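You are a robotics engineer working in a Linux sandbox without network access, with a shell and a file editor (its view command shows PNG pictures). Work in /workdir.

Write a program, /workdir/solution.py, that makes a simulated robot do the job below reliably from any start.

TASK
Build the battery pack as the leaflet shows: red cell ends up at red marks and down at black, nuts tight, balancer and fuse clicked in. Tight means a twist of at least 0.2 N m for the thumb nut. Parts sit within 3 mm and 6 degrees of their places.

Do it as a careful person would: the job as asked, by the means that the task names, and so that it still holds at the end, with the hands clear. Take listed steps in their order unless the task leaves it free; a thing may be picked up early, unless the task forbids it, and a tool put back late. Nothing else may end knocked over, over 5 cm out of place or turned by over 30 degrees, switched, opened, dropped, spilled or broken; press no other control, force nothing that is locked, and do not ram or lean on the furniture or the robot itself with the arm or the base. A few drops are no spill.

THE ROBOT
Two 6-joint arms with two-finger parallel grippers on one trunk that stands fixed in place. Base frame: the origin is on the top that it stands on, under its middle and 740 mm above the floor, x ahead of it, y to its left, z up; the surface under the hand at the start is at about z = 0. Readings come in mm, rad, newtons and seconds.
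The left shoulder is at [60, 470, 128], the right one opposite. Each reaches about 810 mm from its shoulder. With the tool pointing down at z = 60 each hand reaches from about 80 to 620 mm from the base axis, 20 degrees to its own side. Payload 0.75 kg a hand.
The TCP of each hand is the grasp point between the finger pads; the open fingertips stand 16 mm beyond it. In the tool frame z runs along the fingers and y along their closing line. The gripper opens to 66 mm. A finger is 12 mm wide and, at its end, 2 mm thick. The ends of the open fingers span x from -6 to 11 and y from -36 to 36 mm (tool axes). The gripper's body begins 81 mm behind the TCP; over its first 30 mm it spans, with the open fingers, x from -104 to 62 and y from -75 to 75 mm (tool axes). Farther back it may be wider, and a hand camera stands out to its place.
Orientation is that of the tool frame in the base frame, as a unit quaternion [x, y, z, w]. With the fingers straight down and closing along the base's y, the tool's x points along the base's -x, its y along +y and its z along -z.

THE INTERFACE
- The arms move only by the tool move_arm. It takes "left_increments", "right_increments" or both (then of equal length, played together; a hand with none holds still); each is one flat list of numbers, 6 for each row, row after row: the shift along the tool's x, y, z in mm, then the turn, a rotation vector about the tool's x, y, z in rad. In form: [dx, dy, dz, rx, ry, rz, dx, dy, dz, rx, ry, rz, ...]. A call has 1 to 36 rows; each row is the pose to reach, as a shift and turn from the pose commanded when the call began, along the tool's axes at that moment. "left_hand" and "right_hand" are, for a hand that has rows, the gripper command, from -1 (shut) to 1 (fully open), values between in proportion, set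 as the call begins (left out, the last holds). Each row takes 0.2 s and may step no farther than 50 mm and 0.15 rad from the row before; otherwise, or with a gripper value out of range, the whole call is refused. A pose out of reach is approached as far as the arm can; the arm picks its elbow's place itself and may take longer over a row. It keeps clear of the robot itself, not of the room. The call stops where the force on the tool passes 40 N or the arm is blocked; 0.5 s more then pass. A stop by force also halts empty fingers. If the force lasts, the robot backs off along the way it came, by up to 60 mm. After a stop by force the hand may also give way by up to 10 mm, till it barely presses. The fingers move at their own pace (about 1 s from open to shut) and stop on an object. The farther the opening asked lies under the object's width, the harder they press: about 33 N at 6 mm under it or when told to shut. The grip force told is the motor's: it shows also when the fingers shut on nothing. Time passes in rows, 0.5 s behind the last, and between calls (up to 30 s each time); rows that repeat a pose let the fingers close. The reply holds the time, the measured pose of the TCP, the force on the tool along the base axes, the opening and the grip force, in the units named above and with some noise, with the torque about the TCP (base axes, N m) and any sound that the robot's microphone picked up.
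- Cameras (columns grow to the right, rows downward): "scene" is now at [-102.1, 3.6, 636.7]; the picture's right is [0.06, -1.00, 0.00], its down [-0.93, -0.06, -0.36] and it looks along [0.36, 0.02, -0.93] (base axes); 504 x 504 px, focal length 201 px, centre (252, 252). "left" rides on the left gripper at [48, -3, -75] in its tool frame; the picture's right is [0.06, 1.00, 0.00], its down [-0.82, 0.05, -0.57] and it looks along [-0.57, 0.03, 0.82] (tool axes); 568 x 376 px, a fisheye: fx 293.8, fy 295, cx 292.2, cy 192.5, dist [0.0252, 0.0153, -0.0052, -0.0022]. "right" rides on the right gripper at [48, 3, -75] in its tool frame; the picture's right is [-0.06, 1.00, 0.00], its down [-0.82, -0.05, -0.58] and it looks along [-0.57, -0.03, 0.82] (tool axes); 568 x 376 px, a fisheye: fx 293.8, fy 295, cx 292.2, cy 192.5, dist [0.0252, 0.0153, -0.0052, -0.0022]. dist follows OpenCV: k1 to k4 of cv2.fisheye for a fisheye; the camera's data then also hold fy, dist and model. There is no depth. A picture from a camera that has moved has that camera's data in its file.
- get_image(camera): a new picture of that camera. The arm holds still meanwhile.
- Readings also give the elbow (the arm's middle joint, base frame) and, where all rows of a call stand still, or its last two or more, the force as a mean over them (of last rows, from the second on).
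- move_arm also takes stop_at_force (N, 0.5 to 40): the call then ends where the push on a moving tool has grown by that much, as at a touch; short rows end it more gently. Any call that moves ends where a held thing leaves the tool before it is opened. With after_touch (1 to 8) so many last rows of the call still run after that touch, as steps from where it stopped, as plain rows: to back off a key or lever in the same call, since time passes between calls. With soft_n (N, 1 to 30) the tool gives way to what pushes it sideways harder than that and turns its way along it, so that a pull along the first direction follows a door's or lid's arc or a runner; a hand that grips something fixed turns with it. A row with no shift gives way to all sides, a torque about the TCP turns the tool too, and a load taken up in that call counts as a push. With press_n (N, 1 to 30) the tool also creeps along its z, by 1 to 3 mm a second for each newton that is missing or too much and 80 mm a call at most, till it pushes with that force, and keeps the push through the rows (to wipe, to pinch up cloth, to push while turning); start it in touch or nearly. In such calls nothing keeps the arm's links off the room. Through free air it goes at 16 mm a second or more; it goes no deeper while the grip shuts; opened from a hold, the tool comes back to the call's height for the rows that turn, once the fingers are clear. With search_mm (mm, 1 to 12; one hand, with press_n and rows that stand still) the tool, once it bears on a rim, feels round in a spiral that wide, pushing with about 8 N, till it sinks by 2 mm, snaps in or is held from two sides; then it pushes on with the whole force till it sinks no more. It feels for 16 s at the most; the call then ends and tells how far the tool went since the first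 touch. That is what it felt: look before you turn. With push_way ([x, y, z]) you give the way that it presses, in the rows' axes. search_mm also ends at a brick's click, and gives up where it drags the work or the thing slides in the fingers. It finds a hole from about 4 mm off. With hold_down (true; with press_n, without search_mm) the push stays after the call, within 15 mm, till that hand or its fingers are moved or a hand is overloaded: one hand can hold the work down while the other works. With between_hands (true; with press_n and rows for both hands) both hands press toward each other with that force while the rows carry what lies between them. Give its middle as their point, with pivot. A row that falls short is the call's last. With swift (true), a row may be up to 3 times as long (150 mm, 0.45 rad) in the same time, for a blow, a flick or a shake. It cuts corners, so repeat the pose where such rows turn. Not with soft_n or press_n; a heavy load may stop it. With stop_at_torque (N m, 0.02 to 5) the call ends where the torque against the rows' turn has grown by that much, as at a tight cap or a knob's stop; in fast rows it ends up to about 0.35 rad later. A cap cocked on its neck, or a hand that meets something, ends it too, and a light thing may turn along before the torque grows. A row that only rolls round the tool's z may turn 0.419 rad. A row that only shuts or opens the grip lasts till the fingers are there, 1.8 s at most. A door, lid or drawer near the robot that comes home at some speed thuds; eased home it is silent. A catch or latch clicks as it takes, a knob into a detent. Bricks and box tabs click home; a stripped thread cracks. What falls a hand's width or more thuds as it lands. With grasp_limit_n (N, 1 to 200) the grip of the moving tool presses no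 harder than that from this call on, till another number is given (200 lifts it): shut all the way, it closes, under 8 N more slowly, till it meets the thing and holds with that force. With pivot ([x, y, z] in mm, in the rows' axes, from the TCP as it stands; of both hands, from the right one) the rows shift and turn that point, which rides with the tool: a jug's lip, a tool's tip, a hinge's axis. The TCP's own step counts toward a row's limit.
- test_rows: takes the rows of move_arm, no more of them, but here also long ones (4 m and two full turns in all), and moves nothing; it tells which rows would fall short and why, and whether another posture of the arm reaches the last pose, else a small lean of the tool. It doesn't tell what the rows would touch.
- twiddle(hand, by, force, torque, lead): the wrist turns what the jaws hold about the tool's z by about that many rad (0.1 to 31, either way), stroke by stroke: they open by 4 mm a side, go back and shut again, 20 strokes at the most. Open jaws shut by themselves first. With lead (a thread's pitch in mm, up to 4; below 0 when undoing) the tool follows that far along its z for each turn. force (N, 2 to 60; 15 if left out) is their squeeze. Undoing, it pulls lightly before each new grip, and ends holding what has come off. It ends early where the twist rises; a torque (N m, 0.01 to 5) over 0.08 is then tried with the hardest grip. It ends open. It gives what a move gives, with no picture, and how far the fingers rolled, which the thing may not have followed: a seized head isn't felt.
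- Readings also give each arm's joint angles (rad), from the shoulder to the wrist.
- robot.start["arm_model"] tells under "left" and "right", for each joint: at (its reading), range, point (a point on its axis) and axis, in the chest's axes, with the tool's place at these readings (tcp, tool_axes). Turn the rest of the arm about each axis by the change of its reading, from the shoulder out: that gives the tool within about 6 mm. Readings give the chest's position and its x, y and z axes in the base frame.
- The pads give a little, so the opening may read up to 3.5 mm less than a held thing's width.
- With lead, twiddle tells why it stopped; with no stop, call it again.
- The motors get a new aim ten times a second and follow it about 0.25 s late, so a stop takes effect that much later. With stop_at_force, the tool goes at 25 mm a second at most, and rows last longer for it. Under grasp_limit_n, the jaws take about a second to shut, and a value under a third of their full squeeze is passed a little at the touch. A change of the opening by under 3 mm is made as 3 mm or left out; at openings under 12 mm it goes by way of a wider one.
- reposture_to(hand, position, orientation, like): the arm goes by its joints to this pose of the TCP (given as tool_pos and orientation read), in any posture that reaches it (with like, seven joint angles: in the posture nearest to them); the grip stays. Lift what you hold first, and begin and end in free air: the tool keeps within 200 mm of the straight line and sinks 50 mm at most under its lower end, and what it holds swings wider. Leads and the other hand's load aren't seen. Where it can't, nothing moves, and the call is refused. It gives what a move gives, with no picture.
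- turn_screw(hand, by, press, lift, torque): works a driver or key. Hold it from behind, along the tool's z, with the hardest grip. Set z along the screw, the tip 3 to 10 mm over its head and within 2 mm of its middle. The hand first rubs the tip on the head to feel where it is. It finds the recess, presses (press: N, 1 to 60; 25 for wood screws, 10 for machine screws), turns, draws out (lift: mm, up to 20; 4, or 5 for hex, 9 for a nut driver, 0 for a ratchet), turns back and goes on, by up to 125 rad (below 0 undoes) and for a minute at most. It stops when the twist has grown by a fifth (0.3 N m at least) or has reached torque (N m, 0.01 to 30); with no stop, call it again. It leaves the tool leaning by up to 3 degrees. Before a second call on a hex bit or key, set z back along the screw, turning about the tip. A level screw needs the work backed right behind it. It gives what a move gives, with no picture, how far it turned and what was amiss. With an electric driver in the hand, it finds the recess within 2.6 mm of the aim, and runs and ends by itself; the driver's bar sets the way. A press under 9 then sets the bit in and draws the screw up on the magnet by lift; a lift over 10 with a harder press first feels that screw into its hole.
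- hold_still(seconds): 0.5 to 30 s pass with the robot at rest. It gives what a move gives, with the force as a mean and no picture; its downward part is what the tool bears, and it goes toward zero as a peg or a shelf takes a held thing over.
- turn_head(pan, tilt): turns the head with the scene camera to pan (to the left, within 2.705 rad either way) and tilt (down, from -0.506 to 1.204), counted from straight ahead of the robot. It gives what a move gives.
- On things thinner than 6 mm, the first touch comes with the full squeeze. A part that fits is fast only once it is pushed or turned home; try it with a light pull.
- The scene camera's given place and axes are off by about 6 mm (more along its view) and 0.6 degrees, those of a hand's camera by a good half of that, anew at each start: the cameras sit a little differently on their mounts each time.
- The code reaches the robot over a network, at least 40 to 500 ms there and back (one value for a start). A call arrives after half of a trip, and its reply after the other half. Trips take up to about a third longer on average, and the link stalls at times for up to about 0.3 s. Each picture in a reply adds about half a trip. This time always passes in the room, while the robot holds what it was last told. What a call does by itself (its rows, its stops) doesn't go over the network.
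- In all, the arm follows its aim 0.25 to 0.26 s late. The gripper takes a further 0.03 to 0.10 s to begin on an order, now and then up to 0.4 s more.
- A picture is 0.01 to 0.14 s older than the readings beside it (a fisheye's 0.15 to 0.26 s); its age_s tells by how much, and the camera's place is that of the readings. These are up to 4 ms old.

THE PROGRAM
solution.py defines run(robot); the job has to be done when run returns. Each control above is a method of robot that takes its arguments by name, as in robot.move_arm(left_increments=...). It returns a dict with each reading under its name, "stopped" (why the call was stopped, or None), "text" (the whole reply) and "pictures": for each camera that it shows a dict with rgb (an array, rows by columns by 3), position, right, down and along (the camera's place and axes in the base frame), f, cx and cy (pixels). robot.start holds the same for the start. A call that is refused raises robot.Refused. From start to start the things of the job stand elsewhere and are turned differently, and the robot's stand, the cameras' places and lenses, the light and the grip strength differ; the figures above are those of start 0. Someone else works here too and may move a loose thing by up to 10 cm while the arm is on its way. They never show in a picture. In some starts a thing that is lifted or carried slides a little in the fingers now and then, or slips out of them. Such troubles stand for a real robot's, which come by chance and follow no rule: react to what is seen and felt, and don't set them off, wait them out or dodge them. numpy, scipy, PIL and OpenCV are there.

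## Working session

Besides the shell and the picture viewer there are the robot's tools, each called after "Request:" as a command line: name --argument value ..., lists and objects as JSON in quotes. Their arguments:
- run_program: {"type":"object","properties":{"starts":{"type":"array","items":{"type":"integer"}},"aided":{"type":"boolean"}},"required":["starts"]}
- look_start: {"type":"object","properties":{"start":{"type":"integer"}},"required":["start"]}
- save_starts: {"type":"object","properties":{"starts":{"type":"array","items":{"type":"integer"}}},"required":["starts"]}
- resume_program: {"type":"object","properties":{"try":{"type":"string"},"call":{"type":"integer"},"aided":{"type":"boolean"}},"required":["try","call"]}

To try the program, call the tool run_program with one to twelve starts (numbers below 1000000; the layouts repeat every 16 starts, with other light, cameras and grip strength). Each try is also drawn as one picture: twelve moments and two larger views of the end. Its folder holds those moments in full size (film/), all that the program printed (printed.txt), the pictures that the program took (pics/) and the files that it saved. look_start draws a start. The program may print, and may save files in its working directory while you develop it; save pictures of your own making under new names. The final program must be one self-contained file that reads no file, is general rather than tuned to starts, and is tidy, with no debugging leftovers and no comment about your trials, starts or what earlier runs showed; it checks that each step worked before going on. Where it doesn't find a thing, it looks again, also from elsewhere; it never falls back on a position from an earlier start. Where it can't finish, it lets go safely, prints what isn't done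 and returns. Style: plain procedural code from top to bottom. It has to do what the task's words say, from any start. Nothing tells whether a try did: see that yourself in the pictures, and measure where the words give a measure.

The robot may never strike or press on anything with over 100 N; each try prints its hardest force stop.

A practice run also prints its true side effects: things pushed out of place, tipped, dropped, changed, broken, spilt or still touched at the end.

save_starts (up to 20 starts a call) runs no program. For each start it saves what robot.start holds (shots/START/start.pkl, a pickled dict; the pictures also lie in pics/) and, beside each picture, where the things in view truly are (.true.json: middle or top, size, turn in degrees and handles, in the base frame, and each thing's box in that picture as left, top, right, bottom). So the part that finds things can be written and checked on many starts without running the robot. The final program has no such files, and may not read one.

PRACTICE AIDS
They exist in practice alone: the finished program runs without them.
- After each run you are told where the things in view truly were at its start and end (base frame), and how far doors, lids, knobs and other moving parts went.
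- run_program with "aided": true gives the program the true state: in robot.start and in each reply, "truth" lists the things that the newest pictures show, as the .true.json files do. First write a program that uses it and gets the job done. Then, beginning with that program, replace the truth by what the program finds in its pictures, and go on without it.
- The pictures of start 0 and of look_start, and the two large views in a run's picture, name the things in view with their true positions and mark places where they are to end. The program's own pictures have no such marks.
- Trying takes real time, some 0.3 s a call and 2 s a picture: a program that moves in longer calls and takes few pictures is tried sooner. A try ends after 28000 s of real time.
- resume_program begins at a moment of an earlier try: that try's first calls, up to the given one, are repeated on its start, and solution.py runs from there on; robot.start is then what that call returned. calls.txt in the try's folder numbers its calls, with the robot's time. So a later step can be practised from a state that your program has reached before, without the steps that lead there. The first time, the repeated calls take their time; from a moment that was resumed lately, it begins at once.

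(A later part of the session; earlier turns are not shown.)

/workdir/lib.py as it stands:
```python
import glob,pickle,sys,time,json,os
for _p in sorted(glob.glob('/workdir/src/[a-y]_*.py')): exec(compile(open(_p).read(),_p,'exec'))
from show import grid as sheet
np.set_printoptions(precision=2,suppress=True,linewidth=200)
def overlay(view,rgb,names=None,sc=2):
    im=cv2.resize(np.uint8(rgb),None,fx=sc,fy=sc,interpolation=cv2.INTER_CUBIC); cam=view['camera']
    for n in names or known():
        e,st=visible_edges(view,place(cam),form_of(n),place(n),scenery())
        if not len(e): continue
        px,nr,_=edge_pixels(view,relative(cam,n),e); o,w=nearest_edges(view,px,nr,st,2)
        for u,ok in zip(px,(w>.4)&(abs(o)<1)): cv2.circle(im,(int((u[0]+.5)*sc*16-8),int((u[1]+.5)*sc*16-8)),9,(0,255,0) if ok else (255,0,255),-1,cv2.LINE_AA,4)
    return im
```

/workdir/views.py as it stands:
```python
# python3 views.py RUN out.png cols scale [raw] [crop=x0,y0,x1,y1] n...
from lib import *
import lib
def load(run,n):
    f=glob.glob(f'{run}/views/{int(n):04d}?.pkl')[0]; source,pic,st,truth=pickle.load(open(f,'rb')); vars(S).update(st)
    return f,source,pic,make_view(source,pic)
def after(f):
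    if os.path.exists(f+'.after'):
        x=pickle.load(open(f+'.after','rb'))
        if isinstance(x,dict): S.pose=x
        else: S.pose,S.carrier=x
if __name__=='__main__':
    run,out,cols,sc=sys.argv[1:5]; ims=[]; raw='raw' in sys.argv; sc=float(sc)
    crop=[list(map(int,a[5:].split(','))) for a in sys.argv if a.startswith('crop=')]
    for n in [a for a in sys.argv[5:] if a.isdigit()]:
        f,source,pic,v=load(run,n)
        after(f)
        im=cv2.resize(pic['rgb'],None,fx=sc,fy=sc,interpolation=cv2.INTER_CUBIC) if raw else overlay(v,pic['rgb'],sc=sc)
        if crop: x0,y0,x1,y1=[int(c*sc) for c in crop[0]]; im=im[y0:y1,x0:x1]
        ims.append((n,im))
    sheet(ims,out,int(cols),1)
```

Request:
run_program --starts '[0,1,4,8]'

```text
start 0: the program ran to its end; ended at 224 s after 110 calls; force stops 0; side effects: bp cell5 is still touched; picture: runs/010_start0/film.png
truly, at the start (base frame, mm): pack base middle [205.0, 45.0, 58.0], turned -88.0 degrees; round cell middle [270.0, 328.0, 40.0], turned -113.0 degrees; round cell middle [238.0, 397.0, 40.0], turned -63.0 degrees; round cell middle [198.0, 301.0, 40.0], turned -13.0 degrees; round cell middle [250.0, 280.0, 40.0], turned 37.0 degrees; round cell middle [218.0, 349.0, 40.0], turned 87.0 degrees; round cell middle [290.0, 376.0, 40.0], turned 137.0 degrees; cell frame middle [45.0, 190.0, 12.0], turned -73.0 degrees; clamp bar middle [41.0, -235.0, 5.0], turned -83.0 degrees; cell link middle [148.0, -177.0, 15.0], turned -93.0 degrees; cell link middle [149.0, -249.0, 15.0], turned -89.0 degrees; cell link middle [149.0, -321.0, 15.0], turned -85.0 degrees; thumb nut middle [239.0, -293.0, 15.0], turned -90.0 degrees; thumb nut middle [204.0, -338.0, 15.0], turned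 -90.0 degrees; balancer module middle [228.0, -173.0, 30.0], turned -90.0 degrees; fuse middle [229.0, -236.0, 26.0], turned -90.0 degrees
truly, at the end (base frame, mm): pack base middle [205.0, 45.0, 58.0], turned -88.0 degrees; round cell middle [227.0, 61.0, 50.0], turned -162.0 degrees; round cell middle [228.0, 31.0, 50.0], turned -112.0 degrees; round cell middle [225.0, 121.0, 50.0], turned -35.0 degrees; round cell middle [226.0, 91.0, 50.0], turned -13.0 degrees; round cell middle [229.0, 1.0, 50.0], turned 35.0 degrees; round cell middle [217.0, 3.0, 243.0], turned -177.0 degrees; cell frame middle [45.0, 190.0, 12.0], turned -73.0 degrees; clamp bar middle [41.0, -235.0, 5.0], turned -83.0 degrees; cell link middle [148.0, -177.0, 15.0], turned -93.0 degrees; cell link middle [149.0, -249.0, 15.0], turned -89.0 degrees; cell link middle [149.0, -321.0, 15.0], turned -85.0 degrees; thumb nut middle [204.0, -338.0, 15.0], turned -90.0 degrees; balancer module middle [228.0, -173.0, 30.0], turned -90.0 degrees; fuse middle [229.0, -236.0, 26.0], turned -90.0 degrees; leaflet middle [422.0, -105.0, 133.0], turned -99.0 degrees
=[-2.3, 6.7, -1.1] gap=20.0  
   [107] move l r2  t=215.2 p=[209.2, 33.2, 235.6] F=[0.0, 0.9, -4.9] gap=20.0  
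   <108> cell 6: 0.65  step [-0.3  0.  -0.4 -0.1  0.7 -0. ] (0.3s)
   [109] move r r33 {'right_hand': 0.8181818181818181} t=223.4 p=[211.1, -105.3, 229.6] F=[1.2, 0.5, 3.8] gap=59.9  
   <110> cell 6: 0.26 NOT SEEN step [ 0. -0.  0. -0.  0.  0.] (0.3s)
FAILED handover
                                                                                                                                                                                                                                                                                                                                                                                                                                                                                                                                                                                                                                                                                                                                                                                                                                                                                                                                                                                                                                                                                                                                                                                                                                                                                                                                                                                                                                                                                                                                                                                                                                                                                                                                                                                                                                                                                                                                                                                                                                                                                                                                                                                    
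real 340 calls 110

start 1: the program ran to its end; ended at 264 s after 114 calls; force stops 0; side effects: bp cell5 is still touched; picture: runs/010_start1/film.png
truly, at the start (base frame, mm): pack base middle [225.0, 102.0, 58.0], turned -113.0 degrees; round cell middle [292.0, 347.0, 40.0], turned -103.0 degrees; round cell middle [250.0, 411.0, 40.0], turned -53.0 degrees; round cell middle [226.0, 309.0, 40.0], turned -3.0 degrees; round cell middle [281.0, 297.0, 40.0], turned 47.0 degrees; round cell middle [238.0, 360.0, 40.0], turned 97.0 degrees; round cell middle [304.0, 398.0, 40.0], turned 147.0 degrees; cell frame middle [89.0, 233.0, 12.0], turned -91.0 degrees; clamp bar middle [0.0, -180.0, 5.0], turned -72.0 degrees; cell link middle [148.0, -163.0, 15.0], turned -75.0 degrees; cell link middle [170.0, -231.0, 15.0], turned -71.0 degrees; cell link middle [193.0, -299.0, 15.0], turned -67.0 degrees; thumb nut middle [270.0, -246.0, 15.0], turned -72.0 degrees; thumb nut middle [251.0, -299.0, 15.0], turned -72.0 degrees; balancer module middle [223.0, -135.0, 30.0], turned -72.0 degrees; fuse middle [243.0, -195.0, 26.0], turned -72.0 degrees
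truly, at the end (base frame, mm): pack base middle [225.0, 102.0, 58.0], turned -113.0 degrees; round cell middle [251.0, 107.0, 50.0], turned -158.0 degrees; round cell middle [239.0, 80.0, 50.0], turned -137.0 degrees; round cell middle [275.0, 162.0, 50.0], turned -62.0 degrees; round cell middle [263.0, 135.0, 50.0], turned -8.0 degrees; round cell middle [227.0, 52.0, 50.0], turned 41.0 degrees; round cell middle [223.0, -1.0, 243.0], turned -173.0 degrees; cell frame middle [89.0, 233.0, 12.0], turned -91.0 degrees; clamp bar middle [0.0, -180.0, 5.0], turned -72.0 degrees; cell link middle [148.0, -163.0, 15.0], turned -75.0 degrees; cell link middle [170.0, -231.0, 15.0], turned -71.0 degrees; cell link middle [193.0, -299.0, 15.0], turned -67.0 degrees; thumb nut middle [251.0, -299.0, 15.0], turned -72.0 degrees; balancer module middle [223.0, -135.0, 30.0], turned -72.0 degrees; fuse middle [243.0, -195.0, 26.0], turned -72.0 degrees; pack parts board middle [208.0, -218.0, 11.0], turned -72.0 degrees
=[-2.9, 8.0, 0.6] gap=20.0  
   [111] move l r3  t=253.9 p=[213.2, 27.1, 237.9] F=[-0.9, 4.3, -3.2] gap=20.0  
   <112> cell 6: 0.65  step [ 1.6 -1.1 -0.5 -1.  -1.  -0. ] (0.3s)
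   [113] move r r33 {'right_hand': 0.8181818181818181} t=262.8 p=[213.7, -103.7, 229.2] F=[0.7, 0.2, 3.7] gap=59.9  
   <114> cell 6: 0.28 NOT SEEN step [ 0.  0.  0.  0. -0.  0.] (0.3s)
FAILED handover
                                                                                                                                                                                                                                                                                                                                                                                                                                                                                                                                                                                                                                                                                                                                                                                                                                                                                                                                                                                                                                                                                                                                                                                                                                                                                                                                                                                                                                                                                                                                                                                                                                                                                                                                                                                                                                                                                                                                                                                                                                                                                                                                                                                    
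real 362 calls 114

start 4: the program ran to its end; ended at 230 s after 123 calls; force stops 0; side effects: bp cell5 is still touched; picture: runs/010_start4/film.png
truly, at the start (base frame, mm): pack base middle [174.0, 16.0, 58.0], turned -98.0 degrees; round cell middle [210.0, 306.0, 40.0], turned -83.0 degrees; round cell middle [148.0, 351.0, 40.0], turned -33.0 degrees; round cell middle [160.0, 248.0, 40.0], turned 17.0 degrees; round cell middle [216.0, 254.0, 40.0], turned 67.0 degrees; round cell middle [154.0, 300.0, 40.0], turned 117.0 degrees; round cell middle [204.0, 358.0, 40.0], turned 167.0 degrees; cell frame middle [51.0, 210.0, 12.0], turned -98.0 degrees; clamp bar middle [-4.0, -233.0, 5.0], turned -101.0 degrees; cell link middle [123.0, -214.0, 15.0], turned -72.0 degrees; cell link middle [149.0, -282.0, 15.0], turned -68.0 degrees; cell link middle [174.0, -349.0, 15.0], turned -64.0 degrees; thumb nut middle [249.0, -292.0, 15.0], turned -69.0 degrees; thumb nut middle [232.0, -346.0, 15.0], turned -69.0 degrees; balancer module middle [197.0, -183.0, 30.0], turned -69.0 degrees; fuse middle [219.0, -242.0, 26.0], turned -69.0 degrees
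truly, at the end (base frame, mm): pack base middle [174.0, 16.0, 58.0], turned -98.0 degrees; round cell middle [189.0, -32.0, 50.0], turned -99.0 degrees; round cell middle [193.0, -2.0, 50.0], turned -78.0 degrees; round cell middle [206.0, 87.0, 50.0], turned 1.0 degrees; round cell middle [202.0, 57.0, 50.0], turned 23.0 degrees; round cell middle [197.0, 27.0, 50.0], turned 100.0 degrees; round cell middle [203.0, -2.0, 240.0], turned 175.0 degrees; cell frame middle [51.0, 210.0, 12.0], turned -98.0 degrees; clamp bar middle [-4.0, -233.0, 5.0], turned -101.0 degrees; cell link middle [123.0, -214.0, 15.0], turned -72.0 degrees; cell link middle [149.0, -282.0, 15.0], turned -68.0 degrees; cell link middle [174.0, -349.0, 15.0], turned -64.0 degrees; thumb nut middle [249.0, -292.0, 15.0], turned -69.0 degrees; thumb nut middle [232.0, -346.0, 15.0], turned -69.0 degrees; balancer module middle [197.0, -183.0, 30.0], turned -69.0 degrees; fuse middle [219.0, -242.0, 26.0], turned -69.0 degrees
-3.0, 6.3, -0.5] gap=20.0  
   [120] move l r2  t=221.8 p=[206.5, 27.1, 239.8] F=[-1.1, 3.5, -0.8] gap=20.0  
   <121> cell 6: 0.78  step [-0.2  0.1 -0.3  0.4  0.5 -0. ] (0.3s)
   [122] move r r32 {'right_hand': 0.8181818181818181} t=229.5 p=[212.9, -106.8, 234.8] F=[0.6, -0.9, 3.9] gap=60.0  
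   <123> cell 6: 0.43 NOT SEEN step [ 0.  0.  0. -0.  0.  0.] (0.3s)
FAILED handover
                                                                                                                                                                                                                                                                                                                                                                                                                                                                                                                                                                                                                                                                                                                                                                                                                                                                                                                                                                                                                                                                                                                                                                                                                                                                                                                                                                                                                                                                                                                                                                                                                                                                                                                                                                                                                                                                                                                                                                                                                                                                                                                                                                                    
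real 345 calls 123

start 8: the program ran to its end; ended at 260 s after 112 calls; force stops 0; side effects: bp cell5 is still touched; picture: runs/010_start8/film.png
truly, at the start (base frame, mm): pack base middle [222.0, -15.0, 58.0], turned -87.0 degrees; round cell middle [198.0, 251.0, 40.0], turned -105.0 degrees; round cell middle [157.0, 315.0, 40.0], turned -55.0 degrees; round cell middle [130.0, 215.0, 40.0], turned -5.0 degrees; round cell middle [184.0, 201.0, 40.0], turned 45.0 degrees; round cell middle [143.0, 265.0, 40.0], turned 95.0 degrees; round cell middle [211.0, 301.0, 40.0], turned 145.0 degrees; cell frame middle [9.0, 228.0, 12.0], turned -69.0 degrees; clamp bar middle [-15.0, -217.0, 5.0], turned -101.0 degrees; cell link middle [199.0, -237.0, 15.0], turned -89.0 degrees; cell link middle [204.0, -308.0, 15.0], turned -85.0 degrees; cell link middle [208.0, -380.0, 15.0], turned -81.0 degrees; thumb nut middle [296.0, -348.0, 15.0], turned -86.0 degrees; thumb nut middle [264.0, -395.0, 15.0], turned -86.0 degrees; balancer module middle [279.0, -228.0, 30.0], turned -86.0 degrees; fuse middle [283.0, -291.0, 26.0], turned -86.0 degrees
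truly, at the end (base frame, mm): pack base middle [222.0, -15.0, 58.0], turned -87.0 degrees; round cell middle [243.0, 2.0, 50.0], turned -117.0 degrees; round cell middle [245.0, -29.0, 50.0], turned 85.0 degrees; round cell middle [240.0, 62.0, 50.0], turned -1.0 degrees; round cell middle [241.0, 31.0, 50.0], turned 17.0 degrees; round cell middle [247.0, -58.0, 50.0], turned 98.0 degrees; round cell middle [212.0, -2.0, 245.0], turned 178.0 degrees; cell frame middle [9.0, 228.0, 12.0], turned -69.0 degrees; clamp bar middle [-15.0, -217.0, 5.0], turned -101.0 degrees; cell link middle [199.0, -237.0, 15.0], turned -89.0 degrees; cell link middle [204.0, -308.0, 15.0], turned -85.0 degrees; cell link middle [208.0, -380.0, 15.0], turned -81.0 degrees; thumb nut middle [264.0, -395.0, 15.0], turned -86.0 degrees; fuse middle [283.0, -291.0, 26.0], turned -86.0 degrees; pack parts board middle [244.0, -306.0, 11.0], turned -86.0 degrees; leaflet middle [501.0, 44.0, 133.0], turned -85.0 degrees
9> cell 6: 0.86  step [ 0.6 -0.1 -2.7  0.3  0.2 -0. ] (0.3s)
   [110] move r r36 {'right_hand': 0.8181818181818181} t=258.5 p=[208.8, -100.2, 232.3] F=[1.4, 0.1, 4.1] gap=60.0  
   [111] move r r1 {'right_hand': 0.8181818181818181} t=259.6 p=[207.9, -100.6, 231.7] F=[6.4, 5.1, -2.7] gap=60.0  
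   <112> cell 6: 0.08 NOT SEEN step [ 0. -0.  0.  0. -0.  0.] (0.3s)
FAILED handover
                                                                                                                                                                                                                                                                                                                                                                                                                                                                                                                                                                                                                                                                                                                                                                                                                                                                                                                                                                                                                                                                                                                                                                                                                                                                                                                                                                                                                                                                                                                                                                                                                                                                                                                                                                                                                                                                                                                                                                                                                                                                                                                                                                                    
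real 365 calls 112
```

```bash
cd /workdir && cat > brief.sh <<'E'
#!/bin/bash
# brief.sh RUN [from-step]
for d in runs/$1_start*; do echo "## $d"; grep -E '^(line up|grip miss|take miss|offsets|seated|---|FAILED|[A-Za-z]*Error|Refused|real|!)|stopped in|NOT SEEN' $d/printed.txt | sed -E 's/line up ([0-9.]+) .*/L\1/; s/.*(stopped in row [0-9]+)[^:]*: ([^;]{0,40}).*/STOP(\2)/; s/ +<([0-9]+)> (.*) NOT SEEN.*/NS<\1 \2>/; s/\[ +/[/g; s/ +/ /g' | awk '/^---/{print ""} {printf "%s | ", $0}' | awk -v a=${2:-0} '$2>=a' | cut -c1-${3:-600}; echo; done
E
chmod +x brief.sh; ./brief.sh 010
```

```text
## runs/010_start0
NS<2 fuse: 0.47> | 
--- 0 cell 1 left 21 0.0 left 0.0 | grip miss [-0.5 -0.9 -0. -0.1 0.3 0.4] | L0.9 | offsets [-0.3 -0.6 0. -0.3 -0.5 0.1 -0.2 -0.5 -0.3 -0.3 -0.5 -0.3] | seated [0.5 -0.2 -3. -0.4 -0.2 0. ] | 
--- 1 cell 5 left 21 0.0 left 0.0 | grip miss [0.4 0.8 -1. -0.2 0.1 0.4] | L0.73 | offsets [0.6 0. 0. 0.7 0. -0. 0.6 0. -0. 0.6 -0. -0.1] | seated [0.3 -0.1 -2.2 -0.5 0.1 0. ] | 
--- 2 cell 2 left 21 0.0 left 0.0 | grip miss [0.9 -2.4 0.4 -0.1 -0.1 -0.3] | L1.36 | L0.8 | offsets [0.4 -1.3 3. 0.4 -1.3 2.9 0.4 -1.3 2.6 0.4 -1.3 2.6] | seated [0.4 -0. -2.6 -0.1 -0.3 -0. ] | 
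--- 3 cell 4 left 21 0.0 left 0.0 | grip miss [-2. 0.4 1. 0. -0.1 -0.2] | L1.51 | L1.27 | offsets [0.4 -0.7 -3.2 0.4 -0.6 -3.4 0.4 -0.7 -3.6 0.3 -0.6 -3.8] | seated [0.7 0.5 -1.8 0.1 0.7 -0. ] | 
--- 4 cell 3 left 21 0.0 left 0.0 | grip miss [0.2 1.2 0.7 0.3 0. 0.1] | L0.63 | NS<94 cell 3: 0.35> | offsets [0. 0.5 -0.7 0. 0.5 -0.7 0. 0.5 -0.6 0. 0.5 -0.7] | seated [-0.2 0.4 -2.3 -1.3 -0.2 -0. ] | 
--- 5 cell 6 left 21 0.0 right 0.0 | grip miss [-0. 0.6 -0.3 0.1 -0.1 -0. ] | NS<110 cell 6: 0.26> | FAILED handover | real 340 calls 110 | 

## runs/010_start1
--- 0 cell 1 left 21 0.0 left 0.0 | grip miss [-0.2 -0. 0.2 -0. 0.2 0.1] | L1.52 | L1.5 | L1.51 | L0.85 | offsets [0.3 -0.1 -0.5 0.3 -0.1 -0.3 0.2 -0.1 -0.9 0.3 -0.2 -0.7] | seated [0.2 -0.3 -2.4 -0.4 -0.1 0. ] | 
--- 1 cell 5 left 21 0.0 left 0.0 | grip miss [0.2 0.3 -1.6 -0. 0.1 0.1] | L0.55 | offsets [0.5 -0.1 -1.5 0.5 -0.1 -1.6 0.4 -0.1 -1.7 0.5 -0.2 -1.7] | seated [0.5 0.4 -2.7 -0.2 -0.5 0. ] | 
--- 2 cell 2 left 21 0.0 left 0.0 | grip miss [-0.9 0.1 0.2 0.1 -0. -0.1] | L0.7 | offsets [0.3 -0.9 -1.6 0.4 -1. -1.5 0.3 -1. -1.7 0.3 -1. -1.7] | seated [0.3 -0.2 -2.7 -0.3 -0.3 -0. ] | 
--- 3 cell 4 left 21 0.0 left 0.0 | NS<66 cell 4: 0.53> | grip miss [-1. 0.6 -0.8 -0.2 -0.4 -0.3] | NS<74 cell 4: 0.52> | L0.57 | NS<77 cell 4: 0.51> | offsets [-0.1 0.5 -1.1 -0.2 0.6 -1.1 -0.2 0.5 -1.2 -0.2 0.5 -1.3] | seated [0.3 0.5 -2.4 -0.1 0.4 0. ] | 
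--- 4 cell 3 left 21 0.0 left 0.0 | grip miss [0.8 -0.5 0.3 -0.2 -0.3 -0.1] | L2.3 | L1.78 | L2.2 | L0.7 | NS<98 cell 3: 0.51> | offsets [-0.5 0.3 -0.2 -0.5 0.1 -0.1 -0.4 0.3 -0.2 -0.4 0.2 -0.1] | seated [0.1 0.7 -2.2 0.5 -0.3 0. ] | 
--- 5 cell 6 left 21 0.0 right 0.0 | grip miss [-0. 0. 0.3 0.4 -0. 0.3] | NS<114 cell 6: 0.28> | FAILED handover | real 362 calls 114 | 

## runs/010_start4
--- 0 cell 1 left 21 0.0 left 0.0 | grip miss [0.6 1. -0. -0.1 0.1 0.4] | L0.88 | offsets [-0.3 -0.6 -2. -0.5 -0.6 -2.1 -0.3 -0.4 -1.9 -0.5 -0.4 -2. ] | seated [-0.3 -0.2 -2.9 0. -0.1 -0. ] | 
--- 1 cell 2 left 21 0.0 left 0.0 | grip miss [-0.1 1.2 -1.4 0.1 -0.2 0.2] | STOP(the held thing left the tool) | FAILED take | 
--- 1 cell 2 left 21 0.0 left 0.0 | grip miss [0.7 1. 0.2 0. -0.3 -0.1] | L2.63 | L1.76 | L0.48 | offsets [-0.4 0.3 -1.2 -0.4 0.3 -1.7 -0.4 0.2 -0.9 -0.4 0.2 -1.4] | seated [0.2 -0. -3. -0.1 -0.1 0. ] | 
--- 2 cell 5 left 21 0.0 left 0.0 | grip miss [0.1 0.2 1.3 -0.3 -0.3 -0.2] | L1.67 | L1.0 | offsets [0.4 -1. -0.3 0.5 -1. -0.1 0.4 -1.1 -0.4 0.5 -1.1 -0.2] | seated [0.4 -0.1 -2.3 -0.1 -0. -0. ] | 
--- 3 cell 4 left 21 0.0 left 0.0 | NS<75 cell 4: 0.46> | grip miss [-0.5 1.4 0.2 0.1 -0. 0.4] | L2.01 | L1.64 | L1.19 | offsets [-0.2 0.1 -1.8 -0.2 0. -1.5 -0.2 0.1 -1.5 -0.1 0.1 -1.2] | seated [0.1 0.6 -1.7 -0.4 0.4 0. ] | 
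--- 4 cell 3 left 21 0.0 left 0.0 | grip miss [0.1 0.8 -1.3 0.1 -0.1 0.2] | L1.28 | L1.15 | offsets [-0.8 -2. -2.2 -0.8 -2. -2.6 -0.8 -1.9 -2.1 -0.7 -1.9 -2.5] | seated [-0. 0.9 -1.4 -0.7 0.3 -0. ] | 
--- 5 cell 6 left 21 0.0 right 0.0 | grip miss [0.8 -0.7 1.3 0. 0.1 -0.1] | NS<123 cell 6: 0.43> | FAILED handover | real 345 calls 123 | 

## runs/010_start8
NS<2 fuse: 0.49> | 
--- 0 cell 1 left 21 0.0 left 0.0 | grip miss [-0.8 0.6 -0.3 -0.1 0.2 -0.1] | L1.58 | L0.67 | offsets [-0.2 0.1 0. -0.2 0.1 -0.1 -0.3 0.1 0. -0.2 0. -0.1] | seated [-0. 0. -2.5 -0.2 0. 0. ] | 
--- 1 cell 5 left 21 0.0 left 0.0 | grip miss [1.1 1. -1.5 0.4 -0.1 0.1] | L0.37 | offsets [0.2 0.1 1.3 0.2 0.1 1.4 0.3 0.2 1.1 0.2 0.2 1.2] | seated [0. 0.1 -2.7 -0.2 -0.2 0. ] | 
--- 2 cell 2 left 21 1.0 left 1.0 | grip miss [1.3 -0.1 -1.1 -0. 0.2 0.2] | NS<51 cell 2: 0.55> | L2.5 | L0.78 | offsets [0.1 0.3 0.8 0.1 0.3 0.9 0.1 0.3 0.9 0.1 0.3 0.9] | seated [-0. -0.2 -2.7 -0.2 -0. 0. ] | 
--- 3 cell 4 left 21 0.0 left 0.0 | NS<64 cell 4: 0.45> | grip miss [-0.1 -0.3 -0.2 0.1 -0. 0.2] | NS<72 cell 4: 0.54> | L1.71 | L0.63 | NS<76 cell 4: 0.44> | offsets [-0.3 -0.2 -0.8 -0.2 -0.3 -0.9 -0.2 -0.1 -0.7 -0.1 -0.2 -0.8] | seated [0.2 0.4 -1.8 0.1 -0.1 -0. ] | 
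--- 4 cell 3 left 21 0.0 left 0.0 | grip miss [0.4 1.6 -0.4 -0.2 -0.5 0.2] | L1.91 | L0.65 | NS<95 cell 3: 0.50> | offsets [0.4 -1.2 1.9 0.5 -1.3 2. 0.5 -1.2 2. 0.6 -1.2 2.1] | seated [-0.1 -0.9 -1.6 0.3 0.4 0. ] | 
--- 5 cell 6 left 21 0.0 right 0.0 | grip miss [-0.7 0.5 -0.2 -0.1 0.1 -0. ] | NS<112 cell 6: 0.08> | FAILED handover | real 365 calls 112 | 
```

```bash
cd /workdir && export OMP_NUM_THREADS=1 && cat > mv.py <<'E'
# mv.py out cols scale [raw] [crop=] RUN_start:n ...
from views import *
out,cols,sc=sys.argv[1:4]; sc=float(sc); ims=[]; crop=[list(map(int,a[5:].split(','))) for a in sys.argv if a.startswith('crop=')]
for a in sys.argv[4:]:
    if ':' not in a: continue
    r,ns=a.split(':')
    for n in ns.split(','):
        f,source,pic,v=load('runs/'+r.replace('_','_start'),n)
        if 'before' not in sys.argv: after(f)
        im=cv2.resize(pic['rgb'],None,fx=sc,fy=sc,interpolation=cv2.INTER_CUBIC) if 'raw' in sys.argv else overlay(v,pic['rgb'],sc=sc)
        if crop: x0,y0,x1,y1=[int(c*sc) for c in crop[0]]; im=im[y0:y1,x0:x1]
        ims.append((f'{r}:{n}',im))
sheet(ims,'v/'+out+'.png',int(cols),1)
E
python3 mv.py a 3 1.1 010_0:108,110 010_1:114 010_4:123 010_8:109,112
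```

```text
(no output)
```

View /workdir/v/a.png

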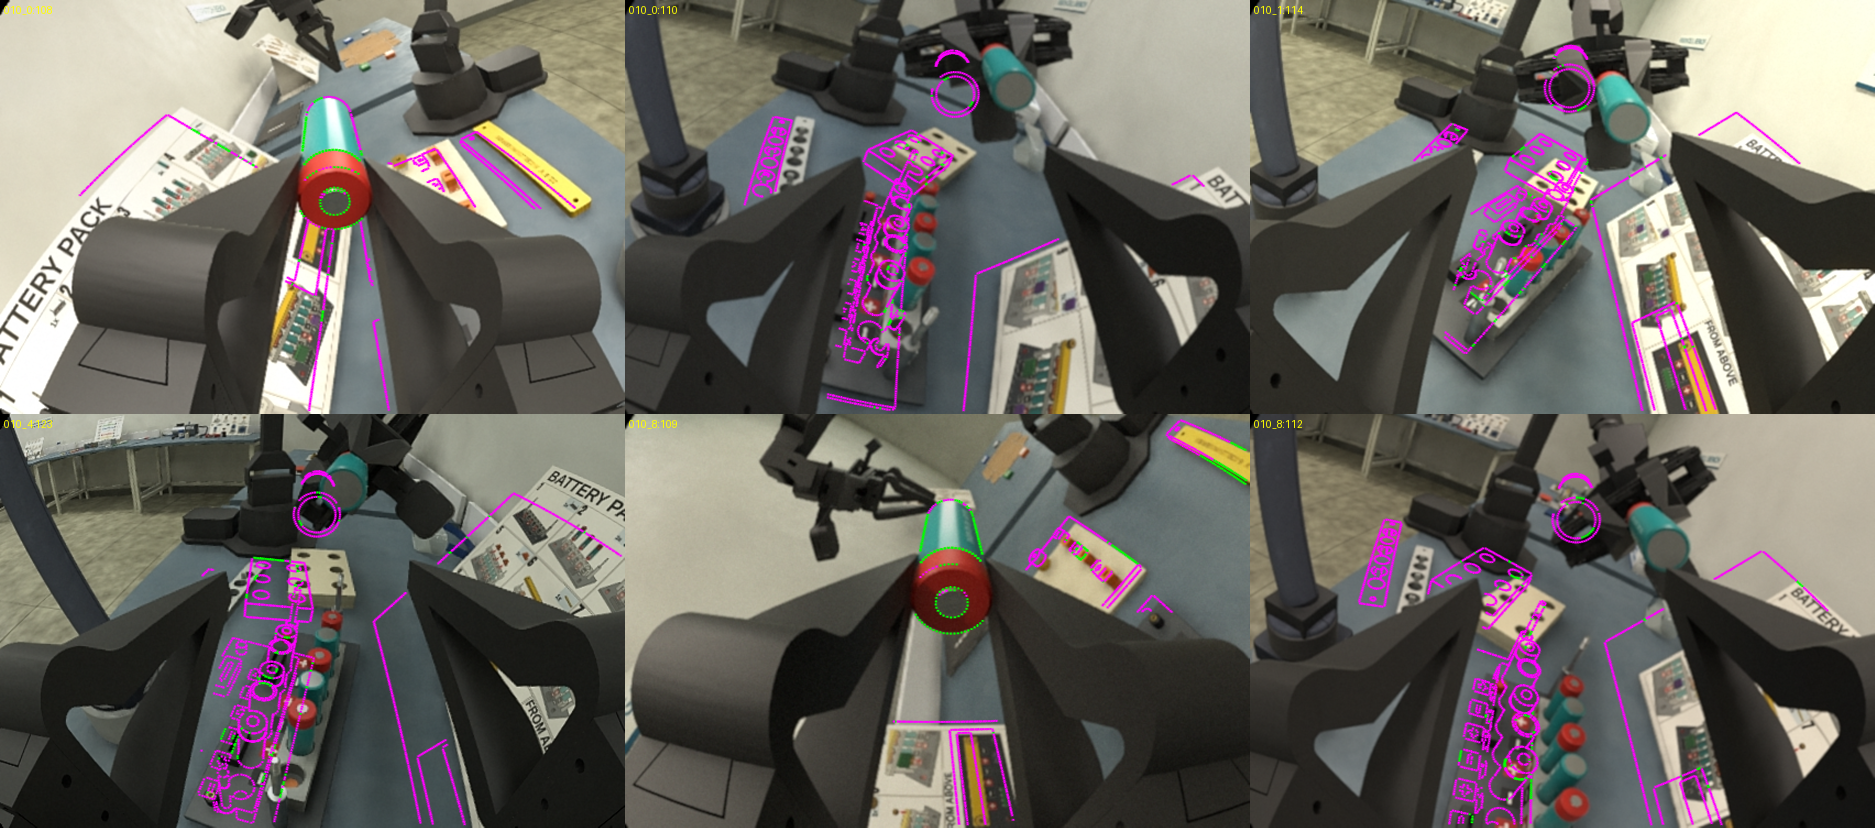

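```bash
cd /workdir && ls && wc -l src/*.py && cat src/a_geometry.py
```

```text
__pycache__
an1.py
an2.py
an3.py
an4.py
an5.py
an6.py
an7.py
an8.py
ba0.py
brief.sh
build.py
cal.py
cal2.py
dev.py
exp1.py
exp2.py
exp3.py
exp4.py
fing.py
fing2.py
gs.py
hooks.py
kin.py
lf.py
lf2.py
lib.py
mont.py
mv.py
pics
rect.py
runs
shots
show.py
solution.py
src
st.py
start0
t1.py
t2.py
t3.py
t4.py
t5.py
t6.py
v
views.py
z.py
  279 src/a_geometry.py
   86 src/b_parts.py
  332 src/c_belief.py
  167 src/d_motion.py
  136 src/e_plan.py
  218 src/f_job.py
 1218 total
from types import SimpleNamespace

import cv2
import numpy as np
from scipy.spatial.transform import Rotation

S = SimpleNamespace()
HANDS = ("left", "right")
UP = np.array([0.0, 0.0, 1.0])
DEG = np.pi / 180


# ---------------------------------------------------------------- poses (4 x 4, mm and rad)

def pose(shift=(0, 0, 0), turn=(0, 0, 0)):
    T = np.eye(4)
    T[:3, :3] = cv2.Rodrigues(np.array(turn, float))[0]
    T[:3, 3] = shift
    return T


def flat(x, y, z, yaw=0.0):
    return pose((x, y, z), (0, 0, yaw))


def inverse(T):
    return np.linalg.inv(T)


def apply(T, points):
    return np.asarray(points, float) @ T[:3, :3].T + T[:3, 3]


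def turn_of(T):
    return Rotation.from_matrix(T[:3, :3]).as_rotvec()


def yaw_of(T):
    return np.arctan2(T[1, 0], T[0, 0])


def wrap(angle, period=2 * np.pi):
    return (angle + period / 2) % period - period / 2


def unit(v):
    return v / (np.linalg.norm(v, axis=-1, keepdims=True) + 1e-12)


def shifted(T, by):
    return pose(by) @ T


def between(A, B, share):
    T = A @ pose(turn=share * turn_of(inverse(A) @ B))
    T[:3, 3] = A[:3, 3] + share * (B[:3, 3] - A[:3, 3])
    return T


def apart(A, B):
    """Shift and turn, along the base axes, that take pose A to pose B."""
    return np.r_[B[:3, 3] - A[:3, 3], turn_of(B @ inverse(A))]


def moved(T, step):
    M = pose(turn=step[3:]) @ T
    M[:3, 3] = T[:3, 3] + step[:3]
    return M


# ---------------------------------------------------------------- shapes made of boxes and rods

def box(x, y, z, colour, holes=(), bevel=0.0, shiny=False):
    """Spans along x, y and z; holes (x, y, radius) go through along z, and begin under their bevel.
    The edges of a shiny box are not looked for."""
    return dict(low=np.array([x[0], y[0], z[0]], float), high=np.array([x[1], y[1], z[1]], float),
                colour=colour, holes=holes, bevel=bevel, shiny=shiny)


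def rod(x, y, radius, z, colour):
    return dict(box(around(x, 2 * radius), around(y, 2 * radius), z, colour), rod=np.array([x, y, radius, *z], float))


def around(middle, size):
    return middle - size / 2, middle + size / 2


def line_points(a, b, spacing=1.0):
    count = max(1, int(round(np.linalg.norm(b - a) / spacing)) - 2)
    share = (np.arange(count) + 1.5) / (count + 2)
    return np.c_[a + np.outer(share, b - a), np.tile(unit(b - a), (count, 1))]


def circle_points(x, y, radius, z):
    a = np.linspace(0, 2 * np.pi, max(16, int(6.3 * radius)), endpoint=False)
    return np.c_[x + radius * np.cos(a), y + radius * np.sin(a), np.full(len(a), z), -np.sin(a), np.cos(a), 0 * a]


def shape(solids):
    """Adds points along all edges (place and direction) to a list of solids."""
    edges = []
    for s in [s for s in solids if not s["shiny"]]:
        if "rod" in s:
            x, y, radius, z0, z1 = s["rod"]
            edges += [circle_points(x, y, radius, z) for z in ((z0, z1) if z1 - z0 > 0.5 else (z1,))]
            continue
        low, high = s["low"], s["high"]
        levels = [(a, b) if b - a > 0.5 else (b,) for a, b in zip(low, high)]
        for i, j, k in ((0, 1, 2), (1, 2, 0), (2, 0, 1)):
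            for u in levels[j] if len(levels[i]) == 2 else ():
                for v in levels[k]:
                    a, b = low.copy(), high.copy()
                    a[[j, k]] = b[[j, k]] = u, v
                    edges.append(line_points(a, b))
        edges += [circle_points(*hole, high[2] - s["bevel"]) for hole in s["holes"]]
    boxes = np.array([(s["low"], s["high"]) for s in solids])
    return dict(solids=solids, edges=np.vstack(edges), boxes=boxes, low=boxes.min((0, 1)) - 1, high=boxes.max((0, 1)) + 1)


def corners_of(boxes):
    return np.vstack([np.where(pick, boxes[:, 0], boxes[:, 1]) for pick in np.ndindex(2, 2, 2)])


def room_between(boxes, points):
    """How far the nearest point stays outside the boxes (below 0: inside)."""
    return np.maximum(boxes[:, None, 0] - points, points - boxes[:, None, 1]).max(2).min(initial=1000)


def cross_box(low, high, eye, rays):
    a, b = (low - eye) / rays, (high - eye) / rays
    near = np.minimum(a, b)
    return near, near.max(1), np.maximum(a, b).min(1)


def cross_tube(x, y, radius, eye, rays):
    ox, oy = eye[0] - x, eye[1] - y
    a = rays[:, 0] ** 2 + rays[:, 1] ** 2
    b = ox * rays[:, 0] + oy * rays[:, 1]
    square = b * b - a * (ox * ox + oy * oy - radius * radius)
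    root = np.sqrt(np.maximum(square, 0))
    return np.where(square > 0, (-b - root) / a, np.inf), (-b + root) / a


def cast_solid(solid, eye, rays):
    """How far each ray goes before it meets the solid, and the surface's normal there."""
    normal = np.zeros_like(rays)
    if "rod" in solid:
        x, y, radius, z0, z1 = solid["rod"]
        near, far = cross_tube(x, y, radius, eye, rays)
        a, b = (z0 - eye[2]) / rays[:, 2], (z1 - eye[2]) / rays[:, 2]
        t, far = np.maximum(near, np.minimum(a, b)), np.minimum(far, np.maximum(a, b))
        t[(t >= far) | (t < 0)] = np.inf
        side = np.isfinite(t) & (t == near)
        normal[:, 2] = -np.sign(rays[:, 2]) * ~side
        normal[side, :2] = (eye[:2] + t[side, None] * rays[side, :2] - (x, y)) / radius
        return t, normal
    near, t, far = cross_box(solid["low"], solid["high"], eye, rays)
    face = near.argmax(1)
    normal[np.arange(len(t)), face] = -np.sign(rays[np.arange(len(t)), face])
    t[(t >= far) | (t < 0)] = np.inf
    rim = t + solid["bevel"] / np.abs(rays[:, 2])
    for x, y, radius in solid["holes"]:
        enter, wall = cross_tube(x, y, radius, eye, rays)
        inside = (enter < rim) & (rim < wall) & (face == 2)
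        t[inside] = np.where(wall < far, wall, np.inf)[inside]
        normal[inside] = -UP
    return t, normal


def cast(things, eye, rays):
    """Distance and shaded colour of what each ray meets among the (shape, pose) pairs or on the table."""
    depth = np.where(rays[:, 2] < 0, -(eye[2] + 2) / np.minimum(rays[:, 2], -1e-6), 1e6)
    colour = np.tile(np.array(TABLE, float), (len(rays), 1))
    for form, T in things:
        own_eye, own_rays = apply(inverse(T), eye), rays @ T[:3, :3] + 1e-9
        _, near, far = cross_box(form["low"], form["high"], own_eye, own_rays)
        some = np.flatnonzero((near < far) & (near < depth) & (far > 0))
        for solid in form["solids"] if len(some) else ():
            t, normal = cast_solid(solid, own_eye, own_rays[some])
            nearer = t < depth[some]
            if nearer.any():
                rise = normal[nearer] @ T[2, :3]
                depth[some[nearer]] = t[nearer]
                colour[some[nearer]] = np.outer(0.64 + np.where(rise > 0, 0.36, 0.16) * rise, solid["colour"])
    return depth, colour


# ---------------------------------------------------------------- cameras

def to_pixels(lens, points):
    """Pixels of points that are given in the camera's frame."""
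    off = np.hypot(points[..., 0], points[..., 1]) + 1e-9
    if "dist" in lens:
        a = np.minimum(np.arctan2(off, points[..., 2]), 1.5)
        scale = a * np.polyval(np.r_[lens["dist"][::-1], 1], a * a) / off
    else:
        scale = 1 / np.maximum(points[..., 2], 1.0)
    return np.stack([lens["f"] * scale * points[..., 0] + lens["cx"] - 0.5,
                     lens.get("fy", lens["f"]) * scale * points[..., 1] + lens["cy"] - 0.5], -1)


def to_rays(lens, pixels):
    """Unit rays, in the camera's frame, through pixels."""
    xy = (np.asarray(pixels, float) + 0.5 - (lens["cx"], lens["cy"])) / (lens["f"], lens.get("fy", lens["f"]))
    if "dist" not in lens:
        return unit(np.c_[xy, np.ones(len(xy))])
    a = off = np.linalg.norm(xy, axis=1) + 1e-9
    for _ in range(5):
        a = off / np.polyval(np.r_[lens["dist"][::-1], 1], a * a)
    return np.c_[xy * (np.sin(a) / off)[:, None], np.cos(a)]


def pick_up(image, pixels):
    """The image's values at pixels (an array of rows by columns by 2)."""
    return cv2.remap(image, pixels.astype(np.float32), None, cv2.INTER_LINEAR, borderMode=cv2.BORDER_REPLICATE)


def is_free(view, pixels):
    """Which pixels lie in the picture and off the fingers."""
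    return cv2.remap(view["free"], pixels.reshape(-1, 1, 2).astype(np.float32), None, cv2.INTER_NEAREST).ravel() > 0


def visible_edges(view, eye_pose, form, T, things, most=500):
    """Points on the edges of a thing that the camera should see, with the step in colour across each."""
    eye = eye_pose[:3, 3]
    own_eye = apply(inverse(T), eye)
    edges = [form["edges"]]
    for x, y, radius, z0, z1 in [s["rod"] for s in form["solids"] if "rod" in s]:
        toward = own_eye[:2] - (x, y)
        if z1 - z0 > 2 and np.linalg.norm(toward) > 1.2 * radius:
            for a in np.arctan2(toward[1], toward[0]) + np.array([-1, 1]) * np.arccos(radius / np.linalg.norm(toward)):
                foot = np.array([x + radius * np.cos(a), y + radius * np.sin(a), z0])
                edges.append(line_points(foot, foot + (z1 - z0) * UP))
    edges = np.vstack(edges)
    points = apply(T, edges[:, :3])
    reach = np.linalg.norm(points - eye, axis=1)
    across = np.cross(unit(points - eye), edges[:, 3:] @ T[:3, :3].T)
    length = np.linalg.norm(across, axis=1) * view["f"] / reach
    length *= is_free(view, to_pixels(view, apply(inverse(eye_pose), points)))
    keep = np.diff(np.floor(np.cumsum(length) / max(1.5, length.sum() / (3 * most))), prepend=0) > 0
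    edges, points, reach, across = edges[keep], points[keep], reach[keep], unit(across[keep])
    if not len(edges):
        return edges, np.zeros((0, 3))
    seen = [cast(things, eye, unit(points + across * (side * reach / view["f"])[:, None] - eye))
            for side in (-1.2, 1.2, -0.1, 0.1)]
    step = seen[1][1] - seen[0][1]
    keep = np.abs(np.minimum(seen[2][0], seen[3][0]) - reach) < 3 + reach / view["f"]
    size = (step ** 2).sum(1)
    keep &= (size > 30 ** 2) & (((seen[3][1] - seen[2][1]) * step).sum(1) > 0.5 * size)
    return edges[keep], step[keep]


def edge_pixels(view, relative, edges):
    """For edge points of a thing at a pose relative to the camera: their pixels, the edges' normals in the
    picture, and how the pixels move with a small shift and turn of the thing along its own axes."""
    points = apply(relative, edges[:, :3])
    pixels = to_pixels(view, points)
    slope = (to_pixels(view, points[:, None] + 0.01 * relative[:3, :3].T) - pixels[:, None]).transpose(0, 2, 1) / 0.01
    along = unit(np.einsum("nij,nj->ni", slope, edges[:, 3:]))
    return pixels, np.c_[-along[:, 1], along[:, 0]], np.concatenate([slope, np.cross(edges[:, None, :3], slope)], 2)


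def nearest_edges(view, pixels, normals, steps, span):
    """For each point, how far along its normal the picture has an edge with the expected step in colour,
    and how clear that edge is (0 to 1)."""
    offsets = np.arange(-span - 1.5, span + 1.51, 0.5)
    profile = pick_up(view["image"], pixels[:, None] + normals[:, None] * offsets[None, :, None])
    change = profile[:, 4:] - profile[:, :-4]
    offsets = offsets[2:-2]
    size = np.linalg.norm(steps, axis=1)
    strength = np.einsum("nsc,nc->ns", change, steps / size[:, None])
    likeness = np.clip(strength / (np.linalg.norm(change, axis=2) + 1), 0, 1)
    clear = np.clip(strength / (6 + 0.22 * size[:, None]), 0, 1) * np.clip((likeness - 0.4) / 0.4, 0, 1)
    peak = (strength[:, 1:-1] >= strength[:, :-2]) & (strength[:, 1:-1] > strength[:, 2:])
    merit = peak * clear[:, 1:-1] * np.sqrt(np.abs(strength[:, 1:-1])) / (1 + 2 * (offsets[1:-1] / span) ** 2)
    n, best = np.arange(len(pixels)), merit.argmax(1) + 1
    a, b, c = strength[n, best - 1], strength[n, best], strength[n, best + 1]
    fraction = np.clip((a - c) / np.minimum(2 * (a - 2 * b + c), -1e-6), -0.5, 0.5)
    return offsets[best] + 0.5 * fraction, clear[n, best] * (merit[n, best - 1] > 0)
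```

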